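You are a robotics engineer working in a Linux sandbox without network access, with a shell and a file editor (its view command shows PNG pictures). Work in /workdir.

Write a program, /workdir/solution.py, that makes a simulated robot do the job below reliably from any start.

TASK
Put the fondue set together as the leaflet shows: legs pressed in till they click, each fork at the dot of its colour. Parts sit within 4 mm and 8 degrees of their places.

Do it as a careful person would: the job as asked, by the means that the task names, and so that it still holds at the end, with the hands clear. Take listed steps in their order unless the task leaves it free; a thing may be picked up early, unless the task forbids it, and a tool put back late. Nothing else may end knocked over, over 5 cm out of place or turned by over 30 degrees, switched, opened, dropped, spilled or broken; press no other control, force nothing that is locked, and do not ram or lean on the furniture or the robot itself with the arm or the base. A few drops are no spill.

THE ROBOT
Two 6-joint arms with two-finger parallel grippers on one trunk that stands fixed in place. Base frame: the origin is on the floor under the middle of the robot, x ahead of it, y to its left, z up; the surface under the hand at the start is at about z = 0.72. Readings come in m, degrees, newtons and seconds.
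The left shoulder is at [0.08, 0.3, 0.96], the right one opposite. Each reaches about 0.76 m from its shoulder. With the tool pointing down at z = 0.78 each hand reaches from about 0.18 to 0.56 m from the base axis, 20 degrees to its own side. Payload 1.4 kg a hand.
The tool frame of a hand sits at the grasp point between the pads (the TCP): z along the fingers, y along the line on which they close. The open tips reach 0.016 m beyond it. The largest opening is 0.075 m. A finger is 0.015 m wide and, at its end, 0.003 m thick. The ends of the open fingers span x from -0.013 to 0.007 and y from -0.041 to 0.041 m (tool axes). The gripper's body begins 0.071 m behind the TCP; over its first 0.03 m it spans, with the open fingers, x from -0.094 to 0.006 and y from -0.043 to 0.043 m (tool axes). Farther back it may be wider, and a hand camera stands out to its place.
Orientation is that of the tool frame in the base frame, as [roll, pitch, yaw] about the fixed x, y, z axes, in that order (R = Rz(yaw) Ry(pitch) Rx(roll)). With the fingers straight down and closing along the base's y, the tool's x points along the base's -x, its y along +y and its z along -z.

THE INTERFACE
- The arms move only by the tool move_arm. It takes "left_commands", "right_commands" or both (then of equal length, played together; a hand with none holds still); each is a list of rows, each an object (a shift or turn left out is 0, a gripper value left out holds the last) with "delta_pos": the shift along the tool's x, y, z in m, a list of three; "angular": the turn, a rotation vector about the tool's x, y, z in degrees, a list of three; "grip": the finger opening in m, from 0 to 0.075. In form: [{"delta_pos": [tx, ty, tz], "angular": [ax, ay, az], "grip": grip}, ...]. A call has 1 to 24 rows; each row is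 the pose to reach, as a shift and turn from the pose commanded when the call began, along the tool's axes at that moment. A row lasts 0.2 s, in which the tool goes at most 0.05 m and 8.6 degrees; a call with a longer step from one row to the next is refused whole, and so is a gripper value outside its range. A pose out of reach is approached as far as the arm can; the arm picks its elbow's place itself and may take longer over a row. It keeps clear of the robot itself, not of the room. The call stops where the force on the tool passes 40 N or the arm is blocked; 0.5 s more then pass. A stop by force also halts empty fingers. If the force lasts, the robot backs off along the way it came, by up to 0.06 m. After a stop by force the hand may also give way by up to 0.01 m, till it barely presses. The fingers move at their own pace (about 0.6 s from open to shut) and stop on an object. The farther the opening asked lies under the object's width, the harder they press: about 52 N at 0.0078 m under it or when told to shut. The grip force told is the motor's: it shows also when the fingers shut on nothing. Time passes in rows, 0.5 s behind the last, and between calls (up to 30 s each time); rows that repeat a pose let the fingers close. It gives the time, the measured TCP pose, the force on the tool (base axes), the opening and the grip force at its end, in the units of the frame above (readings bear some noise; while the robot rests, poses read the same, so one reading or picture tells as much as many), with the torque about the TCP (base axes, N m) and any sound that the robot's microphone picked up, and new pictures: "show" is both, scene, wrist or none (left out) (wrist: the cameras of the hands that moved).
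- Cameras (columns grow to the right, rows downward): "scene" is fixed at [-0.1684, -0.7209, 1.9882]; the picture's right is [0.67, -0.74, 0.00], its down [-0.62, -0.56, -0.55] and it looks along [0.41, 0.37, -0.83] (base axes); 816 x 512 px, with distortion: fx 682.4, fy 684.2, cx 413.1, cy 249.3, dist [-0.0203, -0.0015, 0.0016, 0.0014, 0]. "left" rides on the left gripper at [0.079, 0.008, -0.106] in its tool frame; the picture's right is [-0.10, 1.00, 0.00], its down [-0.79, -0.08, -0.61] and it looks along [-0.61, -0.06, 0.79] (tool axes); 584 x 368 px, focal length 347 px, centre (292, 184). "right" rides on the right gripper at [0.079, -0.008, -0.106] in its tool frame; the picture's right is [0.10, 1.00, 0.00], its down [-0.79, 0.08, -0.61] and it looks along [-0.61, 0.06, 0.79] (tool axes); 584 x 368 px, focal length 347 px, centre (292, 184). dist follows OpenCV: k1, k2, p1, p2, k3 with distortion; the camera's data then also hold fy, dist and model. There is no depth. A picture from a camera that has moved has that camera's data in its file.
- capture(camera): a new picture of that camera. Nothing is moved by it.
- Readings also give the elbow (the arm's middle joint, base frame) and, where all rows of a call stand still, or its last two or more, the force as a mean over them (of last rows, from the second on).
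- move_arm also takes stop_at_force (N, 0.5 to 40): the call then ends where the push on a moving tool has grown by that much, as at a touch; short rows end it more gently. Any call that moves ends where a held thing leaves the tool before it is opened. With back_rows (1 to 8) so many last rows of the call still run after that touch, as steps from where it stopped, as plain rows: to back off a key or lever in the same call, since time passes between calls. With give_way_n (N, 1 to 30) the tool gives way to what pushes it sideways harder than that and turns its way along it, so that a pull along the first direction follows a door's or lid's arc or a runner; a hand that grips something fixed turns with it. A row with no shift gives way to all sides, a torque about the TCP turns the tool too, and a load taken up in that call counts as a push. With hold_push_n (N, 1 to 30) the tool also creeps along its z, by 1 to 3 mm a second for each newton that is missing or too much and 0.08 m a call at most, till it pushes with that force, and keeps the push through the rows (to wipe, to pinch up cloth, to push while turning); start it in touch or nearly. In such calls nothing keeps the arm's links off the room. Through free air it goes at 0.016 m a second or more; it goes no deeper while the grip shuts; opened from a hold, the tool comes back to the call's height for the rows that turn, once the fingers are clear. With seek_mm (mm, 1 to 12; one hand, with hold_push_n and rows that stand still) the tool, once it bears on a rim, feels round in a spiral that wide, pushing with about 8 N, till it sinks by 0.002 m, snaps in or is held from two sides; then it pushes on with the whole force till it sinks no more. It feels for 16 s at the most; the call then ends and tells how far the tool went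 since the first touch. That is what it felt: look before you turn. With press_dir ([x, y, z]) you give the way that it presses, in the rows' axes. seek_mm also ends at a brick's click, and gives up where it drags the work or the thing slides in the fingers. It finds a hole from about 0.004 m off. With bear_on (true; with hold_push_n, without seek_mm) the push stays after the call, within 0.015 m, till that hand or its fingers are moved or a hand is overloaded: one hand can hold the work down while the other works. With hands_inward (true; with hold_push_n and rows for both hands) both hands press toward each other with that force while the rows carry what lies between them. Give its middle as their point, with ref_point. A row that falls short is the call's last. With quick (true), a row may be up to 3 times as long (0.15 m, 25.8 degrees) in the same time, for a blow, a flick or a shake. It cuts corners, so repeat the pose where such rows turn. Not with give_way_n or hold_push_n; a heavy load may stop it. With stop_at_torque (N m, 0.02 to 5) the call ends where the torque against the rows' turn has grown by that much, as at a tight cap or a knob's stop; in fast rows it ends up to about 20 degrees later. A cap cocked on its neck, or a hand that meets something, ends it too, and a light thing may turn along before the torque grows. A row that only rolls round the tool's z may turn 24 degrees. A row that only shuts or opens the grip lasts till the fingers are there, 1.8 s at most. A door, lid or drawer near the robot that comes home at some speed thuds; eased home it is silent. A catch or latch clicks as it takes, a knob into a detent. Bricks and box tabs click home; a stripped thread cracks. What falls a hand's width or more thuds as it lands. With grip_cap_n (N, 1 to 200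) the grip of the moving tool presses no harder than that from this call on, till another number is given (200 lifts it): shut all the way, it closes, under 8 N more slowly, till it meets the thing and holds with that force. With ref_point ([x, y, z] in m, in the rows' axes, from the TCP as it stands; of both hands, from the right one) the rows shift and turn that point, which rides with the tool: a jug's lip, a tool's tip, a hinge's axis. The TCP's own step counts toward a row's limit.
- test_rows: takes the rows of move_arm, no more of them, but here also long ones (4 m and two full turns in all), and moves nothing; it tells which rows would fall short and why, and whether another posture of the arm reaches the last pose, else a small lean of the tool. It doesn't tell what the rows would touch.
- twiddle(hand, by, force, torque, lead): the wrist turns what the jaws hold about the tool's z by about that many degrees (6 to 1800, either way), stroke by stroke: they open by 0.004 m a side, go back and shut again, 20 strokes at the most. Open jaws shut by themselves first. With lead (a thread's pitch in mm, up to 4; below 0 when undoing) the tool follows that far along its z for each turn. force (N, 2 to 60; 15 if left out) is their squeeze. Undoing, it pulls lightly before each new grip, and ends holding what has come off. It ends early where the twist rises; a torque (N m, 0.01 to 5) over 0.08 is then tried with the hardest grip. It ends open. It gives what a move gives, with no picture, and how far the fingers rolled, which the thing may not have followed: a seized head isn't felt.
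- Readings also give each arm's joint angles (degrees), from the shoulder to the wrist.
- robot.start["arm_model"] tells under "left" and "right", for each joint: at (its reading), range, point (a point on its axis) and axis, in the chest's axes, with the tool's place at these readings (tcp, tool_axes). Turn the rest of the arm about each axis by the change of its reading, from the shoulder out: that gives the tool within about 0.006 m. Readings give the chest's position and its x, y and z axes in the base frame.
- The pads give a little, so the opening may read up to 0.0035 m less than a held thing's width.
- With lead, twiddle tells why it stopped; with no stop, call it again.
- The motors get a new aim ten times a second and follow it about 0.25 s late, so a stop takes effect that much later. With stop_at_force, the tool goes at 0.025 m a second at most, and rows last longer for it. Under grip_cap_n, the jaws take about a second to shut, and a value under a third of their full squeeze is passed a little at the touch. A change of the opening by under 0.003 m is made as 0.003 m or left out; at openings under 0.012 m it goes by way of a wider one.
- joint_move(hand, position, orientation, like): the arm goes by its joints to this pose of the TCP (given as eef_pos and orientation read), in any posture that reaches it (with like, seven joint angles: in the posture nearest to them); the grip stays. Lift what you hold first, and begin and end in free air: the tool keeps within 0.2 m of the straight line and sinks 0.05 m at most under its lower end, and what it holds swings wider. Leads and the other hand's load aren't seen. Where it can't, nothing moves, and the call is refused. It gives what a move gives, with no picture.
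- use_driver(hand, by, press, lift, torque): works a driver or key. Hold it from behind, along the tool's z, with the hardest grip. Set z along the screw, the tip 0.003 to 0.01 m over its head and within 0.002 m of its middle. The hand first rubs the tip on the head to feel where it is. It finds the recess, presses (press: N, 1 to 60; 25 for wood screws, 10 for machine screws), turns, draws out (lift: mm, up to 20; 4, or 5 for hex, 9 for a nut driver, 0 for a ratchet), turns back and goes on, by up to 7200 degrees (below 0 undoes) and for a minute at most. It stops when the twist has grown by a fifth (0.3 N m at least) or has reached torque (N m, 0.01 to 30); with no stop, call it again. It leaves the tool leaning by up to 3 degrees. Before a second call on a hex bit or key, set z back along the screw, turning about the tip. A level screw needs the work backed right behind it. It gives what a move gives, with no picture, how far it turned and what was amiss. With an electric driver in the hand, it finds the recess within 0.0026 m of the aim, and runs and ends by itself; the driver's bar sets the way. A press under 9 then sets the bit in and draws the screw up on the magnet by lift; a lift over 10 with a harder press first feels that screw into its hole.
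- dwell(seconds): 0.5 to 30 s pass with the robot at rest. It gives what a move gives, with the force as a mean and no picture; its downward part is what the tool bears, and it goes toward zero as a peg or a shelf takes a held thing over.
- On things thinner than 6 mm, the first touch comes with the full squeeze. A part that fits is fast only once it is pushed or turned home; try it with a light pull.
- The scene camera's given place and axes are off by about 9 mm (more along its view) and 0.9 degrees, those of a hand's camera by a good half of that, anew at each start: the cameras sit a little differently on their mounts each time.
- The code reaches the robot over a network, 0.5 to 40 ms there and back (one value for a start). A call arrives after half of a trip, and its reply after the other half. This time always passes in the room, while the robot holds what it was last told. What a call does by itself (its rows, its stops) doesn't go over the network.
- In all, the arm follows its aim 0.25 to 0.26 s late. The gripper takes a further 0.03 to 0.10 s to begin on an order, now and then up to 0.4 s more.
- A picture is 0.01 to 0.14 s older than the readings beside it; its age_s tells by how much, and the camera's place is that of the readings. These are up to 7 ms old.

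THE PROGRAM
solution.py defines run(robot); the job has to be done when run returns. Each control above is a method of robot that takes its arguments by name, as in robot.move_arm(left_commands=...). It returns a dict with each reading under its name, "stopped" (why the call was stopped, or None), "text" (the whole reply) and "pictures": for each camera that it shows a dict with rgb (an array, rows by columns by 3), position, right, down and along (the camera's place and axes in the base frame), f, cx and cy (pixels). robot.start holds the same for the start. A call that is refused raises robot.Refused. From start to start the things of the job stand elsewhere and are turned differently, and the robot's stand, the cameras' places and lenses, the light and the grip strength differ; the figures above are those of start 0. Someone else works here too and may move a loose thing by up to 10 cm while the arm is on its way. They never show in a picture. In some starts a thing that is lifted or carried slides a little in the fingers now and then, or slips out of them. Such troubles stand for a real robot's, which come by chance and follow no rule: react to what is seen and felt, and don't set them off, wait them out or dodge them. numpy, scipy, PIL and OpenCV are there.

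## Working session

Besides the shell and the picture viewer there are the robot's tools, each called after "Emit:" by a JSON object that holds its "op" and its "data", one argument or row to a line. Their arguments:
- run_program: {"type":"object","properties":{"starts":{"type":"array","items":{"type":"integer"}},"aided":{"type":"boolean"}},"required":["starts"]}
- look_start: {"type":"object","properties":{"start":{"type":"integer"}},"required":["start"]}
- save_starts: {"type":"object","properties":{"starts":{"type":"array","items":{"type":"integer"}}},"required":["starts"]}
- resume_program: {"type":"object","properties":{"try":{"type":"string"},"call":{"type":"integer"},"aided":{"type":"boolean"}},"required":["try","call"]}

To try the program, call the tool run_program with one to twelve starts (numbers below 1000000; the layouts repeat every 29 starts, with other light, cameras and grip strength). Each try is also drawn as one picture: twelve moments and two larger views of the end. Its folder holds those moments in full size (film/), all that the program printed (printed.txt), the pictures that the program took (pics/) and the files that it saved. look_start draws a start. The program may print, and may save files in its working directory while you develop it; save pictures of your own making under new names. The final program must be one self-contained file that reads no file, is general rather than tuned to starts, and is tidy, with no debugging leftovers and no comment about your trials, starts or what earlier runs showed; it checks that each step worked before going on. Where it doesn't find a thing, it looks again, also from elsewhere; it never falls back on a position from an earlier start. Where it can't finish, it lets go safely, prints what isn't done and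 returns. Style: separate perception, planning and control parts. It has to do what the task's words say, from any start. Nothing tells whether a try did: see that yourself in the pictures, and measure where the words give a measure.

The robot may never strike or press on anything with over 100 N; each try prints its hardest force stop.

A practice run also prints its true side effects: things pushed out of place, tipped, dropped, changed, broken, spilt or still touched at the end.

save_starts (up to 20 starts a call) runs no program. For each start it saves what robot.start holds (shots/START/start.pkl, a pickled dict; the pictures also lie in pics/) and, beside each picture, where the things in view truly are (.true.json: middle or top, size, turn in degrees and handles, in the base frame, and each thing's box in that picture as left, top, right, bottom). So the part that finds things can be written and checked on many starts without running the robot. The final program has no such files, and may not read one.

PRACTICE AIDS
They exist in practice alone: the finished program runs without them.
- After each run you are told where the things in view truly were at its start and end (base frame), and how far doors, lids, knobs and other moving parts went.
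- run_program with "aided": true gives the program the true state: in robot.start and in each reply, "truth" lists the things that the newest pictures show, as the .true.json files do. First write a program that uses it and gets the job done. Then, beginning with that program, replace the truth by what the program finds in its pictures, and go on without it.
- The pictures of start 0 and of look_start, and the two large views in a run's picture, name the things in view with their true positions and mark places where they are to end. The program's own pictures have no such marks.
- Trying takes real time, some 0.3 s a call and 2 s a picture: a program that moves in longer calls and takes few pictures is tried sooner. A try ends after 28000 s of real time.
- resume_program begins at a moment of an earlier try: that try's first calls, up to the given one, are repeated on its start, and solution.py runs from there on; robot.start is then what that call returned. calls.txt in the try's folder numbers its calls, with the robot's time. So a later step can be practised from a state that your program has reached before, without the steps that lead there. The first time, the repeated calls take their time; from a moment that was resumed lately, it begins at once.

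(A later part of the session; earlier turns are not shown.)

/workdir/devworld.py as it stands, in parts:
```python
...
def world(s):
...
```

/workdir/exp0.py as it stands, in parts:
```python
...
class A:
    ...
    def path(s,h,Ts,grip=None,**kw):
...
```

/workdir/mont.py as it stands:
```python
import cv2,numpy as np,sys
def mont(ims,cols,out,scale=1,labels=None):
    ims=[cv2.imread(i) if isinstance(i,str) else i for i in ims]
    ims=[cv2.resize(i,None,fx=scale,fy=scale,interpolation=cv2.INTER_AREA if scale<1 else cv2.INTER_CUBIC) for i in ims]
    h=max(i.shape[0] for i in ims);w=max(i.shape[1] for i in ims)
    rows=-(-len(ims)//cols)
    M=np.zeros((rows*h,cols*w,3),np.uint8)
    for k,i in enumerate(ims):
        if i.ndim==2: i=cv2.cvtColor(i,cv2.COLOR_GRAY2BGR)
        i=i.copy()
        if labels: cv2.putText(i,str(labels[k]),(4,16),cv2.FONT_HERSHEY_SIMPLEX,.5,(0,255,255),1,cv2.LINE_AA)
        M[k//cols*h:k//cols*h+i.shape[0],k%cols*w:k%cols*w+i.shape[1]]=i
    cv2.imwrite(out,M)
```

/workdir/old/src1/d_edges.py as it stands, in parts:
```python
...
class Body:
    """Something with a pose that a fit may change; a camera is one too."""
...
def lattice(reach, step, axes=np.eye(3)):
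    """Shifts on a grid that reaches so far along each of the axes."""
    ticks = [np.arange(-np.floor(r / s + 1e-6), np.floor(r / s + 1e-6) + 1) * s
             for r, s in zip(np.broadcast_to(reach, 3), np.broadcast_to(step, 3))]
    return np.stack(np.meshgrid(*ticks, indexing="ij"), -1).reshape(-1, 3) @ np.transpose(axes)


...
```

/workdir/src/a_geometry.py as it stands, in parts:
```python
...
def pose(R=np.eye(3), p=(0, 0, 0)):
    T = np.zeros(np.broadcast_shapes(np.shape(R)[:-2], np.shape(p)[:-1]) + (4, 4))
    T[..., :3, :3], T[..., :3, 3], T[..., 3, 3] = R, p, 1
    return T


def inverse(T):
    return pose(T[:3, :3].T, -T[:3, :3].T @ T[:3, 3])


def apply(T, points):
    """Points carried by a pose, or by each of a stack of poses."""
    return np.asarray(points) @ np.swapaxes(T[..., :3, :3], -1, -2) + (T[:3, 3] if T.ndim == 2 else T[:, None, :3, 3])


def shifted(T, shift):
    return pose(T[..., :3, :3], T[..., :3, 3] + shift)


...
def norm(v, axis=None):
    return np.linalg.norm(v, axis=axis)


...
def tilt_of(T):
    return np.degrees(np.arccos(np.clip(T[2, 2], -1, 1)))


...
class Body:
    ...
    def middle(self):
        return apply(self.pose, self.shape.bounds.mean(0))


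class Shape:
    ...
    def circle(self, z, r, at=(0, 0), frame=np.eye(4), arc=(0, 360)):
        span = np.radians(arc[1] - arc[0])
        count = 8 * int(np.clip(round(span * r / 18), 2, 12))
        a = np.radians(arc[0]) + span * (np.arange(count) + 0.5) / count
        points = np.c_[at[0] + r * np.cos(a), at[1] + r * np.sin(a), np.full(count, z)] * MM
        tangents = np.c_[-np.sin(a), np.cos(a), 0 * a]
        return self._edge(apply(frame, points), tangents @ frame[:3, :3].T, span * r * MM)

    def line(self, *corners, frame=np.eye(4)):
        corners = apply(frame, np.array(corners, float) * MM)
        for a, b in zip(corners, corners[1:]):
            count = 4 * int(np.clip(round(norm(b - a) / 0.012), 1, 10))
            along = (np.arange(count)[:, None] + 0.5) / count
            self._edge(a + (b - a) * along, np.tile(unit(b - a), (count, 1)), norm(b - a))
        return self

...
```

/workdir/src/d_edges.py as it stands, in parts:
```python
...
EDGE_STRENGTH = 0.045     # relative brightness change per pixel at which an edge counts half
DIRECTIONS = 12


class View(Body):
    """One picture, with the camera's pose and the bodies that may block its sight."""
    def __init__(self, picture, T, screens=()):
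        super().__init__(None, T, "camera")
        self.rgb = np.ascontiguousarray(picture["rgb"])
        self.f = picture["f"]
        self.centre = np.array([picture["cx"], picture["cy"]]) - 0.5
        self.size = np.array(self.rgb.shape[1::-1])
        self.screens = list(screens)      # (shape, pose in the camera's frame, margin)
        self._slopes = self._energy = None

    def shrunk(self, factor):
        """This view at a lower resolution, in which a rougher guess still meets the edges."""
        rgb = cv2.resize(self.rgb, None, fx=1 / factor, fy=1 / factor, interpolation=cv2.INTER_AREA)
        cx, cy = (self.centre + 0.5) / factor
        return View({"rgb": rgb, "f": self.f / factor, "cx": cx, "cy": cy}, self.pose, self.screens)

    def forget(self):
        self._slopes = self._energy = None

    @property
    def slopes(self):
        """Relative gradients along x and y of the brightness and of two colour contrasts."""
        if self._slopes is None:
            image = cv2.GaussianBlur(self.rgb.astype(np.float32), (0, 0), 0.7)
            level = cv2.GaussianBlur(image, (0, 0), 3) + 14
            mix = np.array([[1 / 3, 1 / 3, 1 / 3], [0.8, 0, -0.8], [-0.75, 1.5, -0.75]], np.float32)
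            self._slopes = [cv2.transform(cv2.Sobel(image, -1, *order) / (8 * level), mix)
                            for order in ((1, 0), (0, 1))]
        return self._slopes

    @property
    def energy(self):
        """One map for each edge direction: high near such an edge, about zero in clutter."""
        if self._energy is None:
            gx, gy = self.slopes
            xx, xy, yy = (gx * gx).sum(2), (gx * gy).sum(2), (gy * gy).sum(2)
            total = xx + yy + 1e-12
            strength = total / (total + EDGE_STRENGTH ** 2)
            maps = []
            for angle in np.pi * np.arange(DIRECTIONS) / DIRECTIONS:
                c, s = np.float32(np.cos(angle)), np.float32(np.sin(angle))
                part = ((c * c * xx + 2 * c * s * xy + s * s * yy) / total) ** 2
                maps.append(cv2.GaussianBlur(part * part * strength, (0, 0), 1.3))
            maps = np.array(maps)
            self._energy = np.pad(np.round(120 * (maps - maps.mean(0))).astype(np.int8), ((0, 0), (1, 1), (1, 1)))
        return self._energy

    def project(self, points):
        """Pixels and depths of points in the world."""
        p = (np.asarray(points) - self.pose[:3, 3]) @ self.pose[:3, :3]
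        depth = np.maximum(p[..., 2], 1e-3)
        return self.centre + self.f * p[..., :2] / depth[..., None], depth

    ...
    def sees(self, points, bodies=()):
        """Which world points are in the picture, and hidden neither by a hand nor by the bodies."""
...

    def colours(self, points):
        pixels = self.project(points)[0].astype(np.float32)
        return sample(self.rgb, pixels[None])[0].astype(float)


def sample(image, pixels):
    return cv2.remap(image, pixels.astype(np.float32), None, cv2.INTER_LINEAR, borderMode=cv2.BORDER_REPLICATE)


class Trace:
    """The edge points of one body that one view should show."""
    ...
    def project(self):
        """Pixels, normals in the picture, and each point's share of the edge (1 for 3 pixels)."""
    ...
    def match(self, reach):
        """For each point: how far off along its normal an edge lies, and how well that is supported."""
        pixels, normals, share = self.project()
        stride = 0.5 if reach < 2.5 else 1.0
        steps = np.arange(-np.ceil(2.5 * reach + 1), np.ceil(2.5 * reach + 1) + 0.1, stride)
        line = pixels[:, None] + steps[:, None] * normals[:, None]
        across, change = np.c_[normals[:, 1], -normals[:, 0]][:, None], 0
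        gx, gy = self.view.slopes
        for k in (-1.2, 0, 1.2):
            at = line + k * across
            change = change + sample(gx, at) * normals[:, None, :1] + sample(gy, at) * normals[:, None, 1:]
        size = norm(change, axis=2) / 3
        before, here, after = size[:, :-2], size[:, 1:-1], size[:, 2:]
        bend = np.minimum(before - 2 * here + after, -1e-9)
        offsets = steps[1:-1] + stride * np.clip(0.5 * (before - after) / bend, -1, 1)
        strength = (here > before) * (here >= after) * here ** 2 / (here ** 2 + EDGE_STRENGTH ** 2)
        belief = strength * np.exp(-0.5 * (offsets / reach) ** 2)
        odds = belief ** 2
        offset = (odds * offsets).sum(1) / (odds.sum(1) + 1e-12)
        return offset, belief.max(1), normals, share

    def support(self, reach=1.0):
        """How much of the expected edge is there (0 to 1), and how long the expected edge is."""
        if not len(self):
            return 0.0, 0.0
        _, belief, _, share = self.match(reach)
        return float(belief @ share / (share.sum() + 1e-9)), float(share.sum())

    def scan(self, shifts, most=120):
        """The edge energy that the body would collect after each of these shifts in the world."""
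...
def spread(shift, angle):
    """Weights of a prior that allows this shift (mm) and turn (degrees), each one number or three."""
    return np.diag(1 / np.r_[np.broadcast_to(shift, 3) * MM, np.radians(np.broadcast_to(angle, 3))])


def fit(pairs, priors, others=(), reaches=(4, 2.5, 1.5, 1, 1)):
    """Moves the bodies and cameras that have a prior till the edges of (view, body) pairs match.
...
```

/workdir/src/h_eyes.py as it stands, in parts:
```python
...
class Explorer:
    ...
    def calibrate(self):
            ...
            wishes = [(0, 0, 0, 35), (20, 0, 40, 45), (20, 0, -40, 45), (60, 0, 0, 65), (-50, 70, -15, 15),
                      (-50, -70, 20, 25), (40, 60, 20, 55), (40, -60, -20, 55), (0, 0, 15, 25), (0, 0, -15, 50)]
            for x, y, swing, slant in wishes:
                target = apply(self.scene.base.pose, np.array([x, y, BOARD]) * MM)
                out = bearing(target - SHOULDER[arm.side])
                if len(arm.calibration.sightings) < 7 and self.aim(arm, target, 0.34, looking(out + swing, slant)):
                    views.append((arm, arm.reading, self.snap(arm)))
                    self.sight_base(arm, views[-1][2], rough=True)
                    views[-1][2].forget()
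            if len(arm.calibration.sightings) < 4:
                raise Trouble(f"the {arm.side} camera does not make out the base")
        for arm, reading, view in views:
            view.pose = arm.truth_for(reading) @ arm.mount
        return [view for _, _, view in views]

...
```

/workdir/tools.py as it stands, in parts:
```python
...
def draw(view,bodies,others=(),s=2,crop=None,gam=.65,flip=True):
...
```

View /workdir/v/a.png

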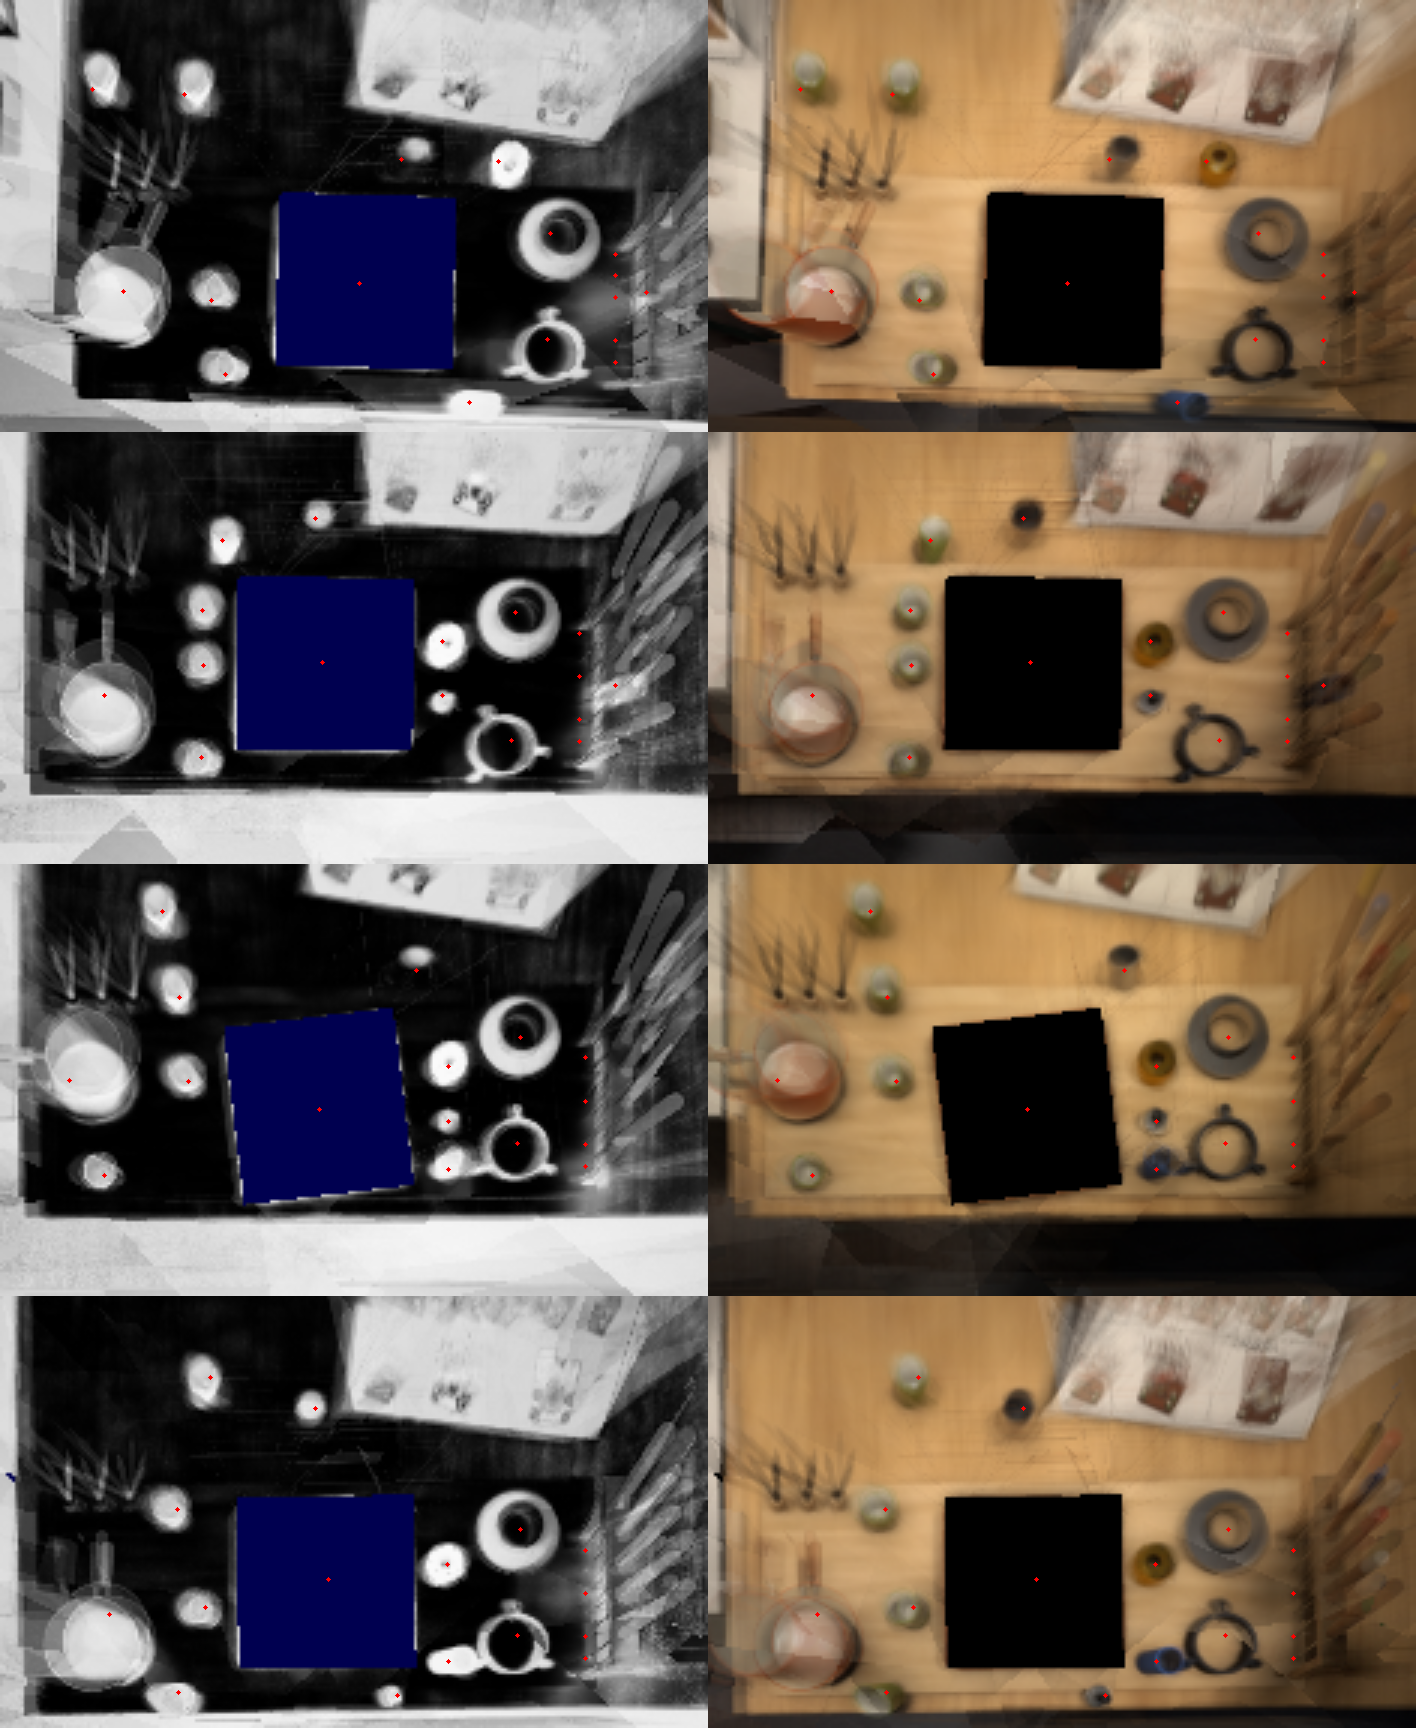

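```bash
cd /workdir; python3 - <<'E'
import re
p='src/d_edges.py';s=open(p).read()
s=s.replace('''DIRECTIONS = 12
''','''SLOPE_UNIT = 1 / 8192
DIRECTIONS = 12
''')
s=s.replace('''        self.screens = list(screens)      # (shape, pose in the camera's frame, margin)
        self._slopes = self._energy = None

    def shrunk(self, factor):
        """This view at a lower resolution, in which a rougher guess still meets the edges."""
        rgb = cv2.resize(self.rgb, None, fx=1 / factor, fy=1 / factor, interpolation=cv2.INTER_AREA)
        cx, cy = (self.centre + 0.5) / factor
        return View({"rgb": rgb, "f": self.f / factor, "cx": cx, "cy": cy}, self.pose, self.screens)

    def forget(self):
        self._slopes = self._energy = None

    @property
    def slopes(self):
        """Relative gradients along x and y of the brightness and of two colour contrasts."""
        if self._slopes is None:
''','''        self.screens = list(screens)      # (shape, pose in the camera's frame, margin)
        self.wood = np.zeros(3)           # the tint that the table has for this camera
        self.kept = {}                    # what has been worked out from the picture, shared with copies

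    def shrunk(self, factor):
        """This view at a lower resolution, in which a rougher guess still meets the edges."""
        if factor not in self.kept:
            rgb = cv2.resize(self.rgb, None, fx=1 / factor, fy=1 / factor, interpolation=cv2.INTER_AREA)
            cx, cy = (self.centre + 0.5) / factor
            self.kept[factor] = View({"rgb": rgb, "f": self.f / factor, "cx": cx, "cy": cy}, self.pose, self.screens)
        self.kept[factor].pose, self.kept[factor].wood = self.pose, self.wood
        return self.kept[factor]

    @property
    def slopes(self):
        """Relative gradients along x and y of the brightness and of two colour contrasts."""
        if "slopes" not in self.kept:
''')
s=s.replace('''            self._slopes = [cv2.transform(cv2.Sobel(image, -1, *order) / (8 * level), mix)
                            for order in ((1, 0), (0, 1))]
        return self._slopes
''','''            self.kept["slopes"] = [cv2.transform(cv2.Sobel(image, -1, *order) / (8 * SLOPE_UNIT * level), mix)
                                   .astype(np.int16) for order in ((1, 0), (0, 1))]
        return self.kept["slopes"]
''')
s=s.replace('''        if self._energy is None:
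            gx, gy = self.slopes
''','''        if "energy" not in self.kept:
            gx, gy = (slope * np.float32(SLOPE_UNIT) for slope in self.slopes)
''')
s=s.replace('''            self._energy = np.pad(np.round(120 * (maps - maps.mean(0))).astype(np.int8), ((0, 0), (1, 1), (1, 1)))
        return self._energy
''','''            self.kept["energy"] = np.pad(np.round(120 * (maps - maps.mean(0))).astype(np.int8), ((0, 0), (1, 1), (1, 1)))
        return self.kept["energy"]
''')
s=s.replace("size = norm(change, axis=2) / 3","size = norm(change, axis=2) * (SLOPE_UNIT / 3)")
s=s.replace('''    def colours(self, points):
        pixels = self.project(points)[0].astype(np.float32)
        return sample(self.rgb, pixels[None])[0].astype(float)
''','''    def tints(self, points):
        """How much redder than blue, greener than purple and brighter than the table these points look."""
        columns, rows = np.clip(np.round(self.project(points)[0]).astype(int), 0, self.size - 1).T
        red, green, blue = np.log(self.rgb[rows, columns].T + 4.0)
        return np.c_[red - blue, green - (red + blue) / 2, (red + green + blue) / 3] - self.wood
''')
open(p,'w').write(s)
p='src/h_eyes.py';s=open(p).read()
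s=s.replace("                    views[-1][2].forget()\n","")
open(p,'w').write(s)
E
cat > t6.py <<'E'
import os;os.environ['OMP_NUM_THREADS']='1'
import sys,time;sys.path.insert(0,'/workdir/src')
from h_eyes import *
from tools import *
import copy
from devworld import world
def load(d):
    V,B,C=pickle.load(open(f'{d}/survey.pkl','rb'));base=Body(BASE,B,'base')
    P=lattice((.27,.45,0),.01)+(.52,-.1,MAT)
    for v in V: v.kept={};v.wood=np.zeros(3)
    for v in V:
        t=v.shrunk(2).tints(P[v.sees(P,[base])]);v.wood=np.median(t[t[:,2]>3.5],0)
    return V,base
if __name__=='__main__':
  data={};ims=[]
  for s in (1,19,23,12):
    V,base=load(f'runs/009_start{s}');b,fixed,parts=world(s)
    G=base.pose@inverse(b.pose) if s!=23 else np.eye(4)
    for p in parts: p.pose=G@p.pose
    allb=[base,*parts]
    for p in parts:
        if p.name=='fork': continue
        vs=sorted([v for v in V if v.sees(p.middle[None],[q for q in allb if q is not p])[0]],key=lambda v:norm(v.place-p.middle))[:5]
        if not vs: continue
        sh=lattice((.014,.014,.004),.002)
        sc=sum(t.scan(sh) for t in (Trace(v.shrunk(2),p,allb) for v in vs) if len(t)>5);p.pose=shifted(p.pose,sh[sc.argmax()])
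        for v in vs: v.slopes
        vs=[copy.copy(v) for v in vs]
        fit([(v,p) for v in vs],{p:(p.pose,spread(5,12)),**{v:(v.pose,spread(1.5,.25)) for v in vs}},allb)
        su=support(vs,p,allb);print(s,p.name,np.round(su,2),p.place*1000,round(tilt_of(p.pose)),[round(support([v],p,allb)[0],2) for v in vs])
        ims.append(draw(vs[0],[p],allb,2,(200,200)))
        for v in vs:
            P=apply(p.pose,p.shape.skin);c=p.middle;P=c+(P-c)*(.9 if p.name not in('ring',) else .96)
            P=P[v.sees(P,[q for q in allb if q is not p])]
            if su[0]>.45: data.setdefault(p.name,[]).append(v.tints(P))
  pickle.dump(data,open('tints.pkl','wb'));mont(ims,10,'v/a.png',.9)
E
python3 t6.py
```

```text
1 burner [  0.78 296.5 ] [ 591.45  -249.896  723.15 ] 11 [0.81, 0.78, 0.77, 0.75, 0.78]
1 tin [  0.45 408.16] [ 187.044 -350.37   725.159] 15 [0.39, 0.45, 0.03, 0.79, 0.73]
1 cover [  0.85 594.69] [ 582.992 -412.785  725.559] 10 [0.84, 0.88, 0.86, 0.85, 0.83]
1 snuffer [  0.53 207.32] [ 354.618 -644.151  722.282] 3 [0.33, 0.32, 0.72, 0.78, 0.77]
1 ring [   0.84 1128.54] [ 272.927 -485.179  729.865] 0 [0.91, 0.84, 0.82, 0.8, 0.79]
1 pot [   0.82 1050.02] [347.623 241.815 727.03 ] 0 [0.86, 0.85, 0.84, 0.75, 0.74]
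1 guard [   0.71 1323.69] [ 464.257 -498.877  728.612] 1 [0.71, 0.69, 0.69, 0.73, 0.72]
1 cup [  0.8  641.64] [242.963  56.199 728.827] 1 [0.8, 0.81, 0.79, 0.79, 0.77]
1 cup [  0.83 690.92] [367.897  76.326 728.986] 1 [0.85, 0.86, 0.82, 0.8, 0.8]
1 cup [  0.75 436.66] [729.423 267.023 717.17 ] 1 [0.73, 0.75, 0.74, 0.77, 0.78]
1 cup [  0.76 382.29] [718.075 111.403 715.813] 2 [0.75, 0.76, 0.76, 0.78, 0.78]
1 leg [  0.77 237.56] [547.135 196.436 727.285] 1 [0.78, 0.78, 0.74, 0.79, 0.79]
1 leg [  0.78 239.38] [547.895 247.287 725.588] 0 [0.84, 0.76, 0.77, 0.76, 0.76]
1 leg [  0.25 206.53] [564.651 280.987 725.141] 1 [0.1, 0.09, 0.11, 0.77, 0.73]
19 burner [  0.78 323.07] [715.363 -92.231 715.543] 0 [0.77, 0.78, 0.78, 0.78, 0.8]
19 tin [  0.71 277.39] [ 425.164 -590.969  720.906] 3 [0.45, 0.79, 0.85, 0.83, 0.89]
19 cover [  0.87 770.14] [ 500.611 -306.502  729.795] 1 [0.88, 0.88, 0.86, 0.89, 0.86]
19 snuffer [  0.78 393.2 ] [ 414.201 -304.941  725.279] 2 [0.8, 0.75, 0.82, 0.81, 0.75]
19 ring [   0.85 1328.25] [ 336.253 -407.549  729.734] 1 [0.88, 0.82, 0.87, 0.81, 0.84]
19 pot [   0.81 1402.54] [372.338 263.638 724.987] 0 [0.85, 0.84, 0.81, 0.72, 0.77]
19 guard [   0.69 1338.34] [ 550.721 -429.898  729.384] 1 [0.69, 0.67, 0.67, 0.69, 0.71]
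19 cup [  0.8  665.14] [309.113  99.676 728.629] 0 [0.83, 0.77, 0.83, 0.79, 0.78]
19 cup [  0.81 680.62] [462.962  96.487 730.074] 1 [0.83, 0.83, 0.81, 0.79, 0.78]
19 cup [  0.8  625.93] [555.364  97.488 729.272] 1 [0.85, 0.79, 0.8, 0.78, 0.77]
19 cup [  0.75 488.41] [669.754  63.052 721.982] 12 [0.73, 0.73, 0.76, 0.74, 0.76]
19 leg [  0.77 257.92] [621.812 266.425 725.815] 1 [0.86, 0.75, 0.71, 0.72, 0.79]
19 leg [  0.74 233.89] [625.16  317.193 726.94 ] 1 [0.74, 0.71, 0.71, 0.76, 0.8]
19 leg [  0.37 208.65] [606.435 389.779 733.711] 9 [0.35, 0.48, 0.48, 0.19, 0.27]
23 burner [  0.7  470.55] [ 679.856 -255.68   727.41 ] 16 [0.67, 0.67, 0.69, 0.75, 0.71]
23 tin [  0.8  456.94] [ 355.755 -312.431  726.495] 1 [0.76, 0.8, 0.79, 0.84, 0.8]
23 cover [  0.84 790.26] [ 524.339 -310.036  728.347] 1 [0.84, 0.85, 0.84, 0.82, 0.87]
23 snuffer [  0.75 372.36] [ 437.427 -311.692  724.485] 2 [0.77, 0.78, 0.71, 0.73, 0.79]
23 ring [   0.86 1261.59] [ 384.65  -427.137  730.038] 1 [0.88, 0.89, 0.86, 0.79, 0.74]
23 pot [   0.74 1319.92] [497.268 286.65  725.745] 0 [0.76, 0.75, 0.73, 0.71, 0.76]
23 guard [   0.7  1331.11] [ 575.955 -432.022  728.888] 1 [0.68, 0.7, 0.69, 0.7, 0.71]
23 cup [  0.82 544.33] [339.49  269.384 728.634] 1 [0.84, 0.86, 0.83, 0.72]
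23 cup [  0.77 581.83] [497.873 127.463 727.986] 1 [0.86, 0.78, 0.77, 0.71, 0.73]
23 cup [  0.75 411.32] [789.403 171.574 714.777] 2 [0.72, 0.76, 0.75, 0.76, 0.76]
23 cup [  0.75 529.8 ] [641.665 142.923 726.242] 1 [0.74, 0.76, 0.76, 0.76, 0.71]
23 leg [  0.77 227.7 ] [641.188 267.33  729.03 ] 3 [0.76, 0.77, 0.81, 0.87, 0.7]
23 leg [  0.82 250.8 ] [638.46  318.169 725.06 ] 2 [0.78, 0.84, 0.82, 0.83, 0.81]
23 leg [  0.19 255.26] [644.286 386.687 729.412] 9 [0.28, 0.08, 0.23, 0.25, 0.1]
12 burner [  0.66 478.28] [669.354 -80.374 715.465] 1 [0.68, 0.62, 0.67, 0.67, 0.67]
12 tin [  0.84 393.21] [ 248.151 -314.814  723.756] 1 [0.84, 0.85, 0.86, 0.81, 0.83]
12 cover [  0.86 744.88] [ 407.256 -303.585  730.322] 1 [0.88, 0.86, 0.89, 0.85, 0.79]
12 snuffer [  0.77 340.86] [ 189.035 -224.734  719.914] 7 [0.83, 0.76, 0.78, 0.75, 0.73]
12 ring [  0.83 763.67] [ 279.588 -424.831  728.749] 1 [0.88, 0.86, 0.88, 0.73]
12 pot [   0.81 1249.11] [273.005 261.493 726.369] 0 [0.81, 0.81, 0.88, 0.76, 0.74]
12 guard [   0.7  1344.29] [ 469.905 -428.587  728.149] 1 [0.73, 0.69, 0.68, 0.67, 0.7]
12 cup [  0.71 565.98] [195.234 142.845 729.01 ] 24 [0.69, 0.68, 0.76, 0.68, 0.77]
12 cup [  0.8  600.09] [329.45   99.915 728.976] 1 [0.84, 0.75, 0.79, 0.78, 0.8]
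12 cup [  0.78 602.96] [492.225 151.694 729.084] 1 [0.81, 0.78, 0.82, 0.74, 0.72]
12 cup [  0.73 453.15] [717.037  97.987 716.869] 2 [0.71, 0.71, 0.74, 0.74, 0.74]
12 leg [  0.74 233.32] [511.674 269.857 729.048] 2 [0.81, 0.73, 0.71, 0.76, 0.69]
12 leg [  0.77 204.35] [523.226 322.791 727.386] 3 [0.75, 0.74, 0.78, 0.77, 0.85]
12 leg [ 0.16 63.03] [504.515 391.543 733.231] 1 [0.15, 0.18, 0.0]
```

View /workdir/v/a.png

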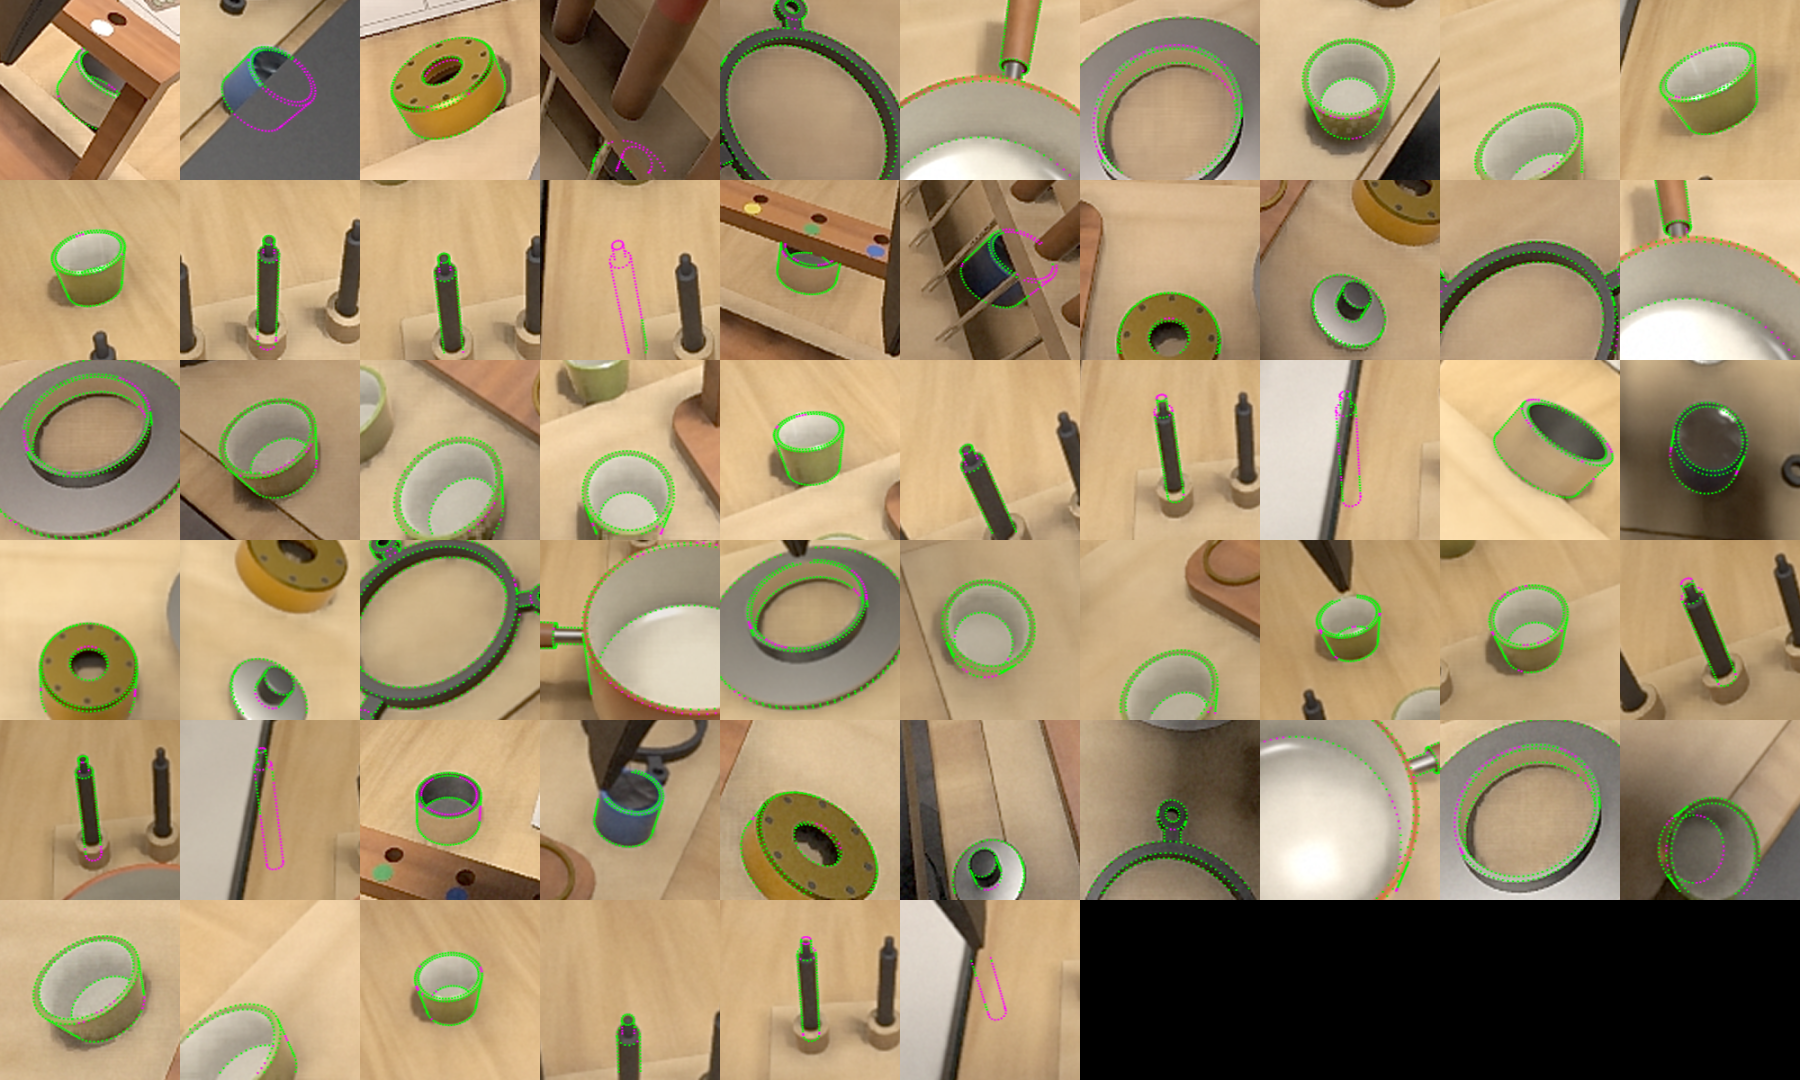

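```bash
cd /workdir; cat > t7.py <<'E'
import pickle,numpy as np,cv2
from mont import mont
D=pickle.load(open('tints.pkl','rb'));ims=[]
for ax in (1,2):
  for k,v in D.items():
    v=np.vstack(v);im=np.full((300,300,3),30,np.uint8)
    f=(lambda t:(int(180+t[0]*75),int(150-t[1]*250))) if ax==1 else (lambda t:(int(180+t[0]*75),int(70-t[2]*100)))
    for g in np.arange(-2,2.1,.5): cv2.line(im,(f((g,0,0))[0],0),(f((g,0,0))[0],300),(70,70,70) if g else (0,120,200))
    for g in (np.arange(-.6,.61,.2) if ax==1 else np.arange(-2.5,1,.5)): cv2.line(im,(0,f((0,g,g))[1]),(300,f((0,g,g))[1]),(70,70,70) if abs(g)>1e-6 else (0,120,200))
    for t in v[::max(1,len(v)//2500)]: cv2.circle(im,f(t),0,(255,255,255))
    cv2.putText(im,k,(5,15),0,.5,(0,255,255));ims.append(im)
ims=ims[:5]+ims[9:14]+ims[5:9]+[ims[0]*0]+ims[14:]
mont(ims,5,'v/a.png')
E
python3 t7.py
```

```text
(no output)
```

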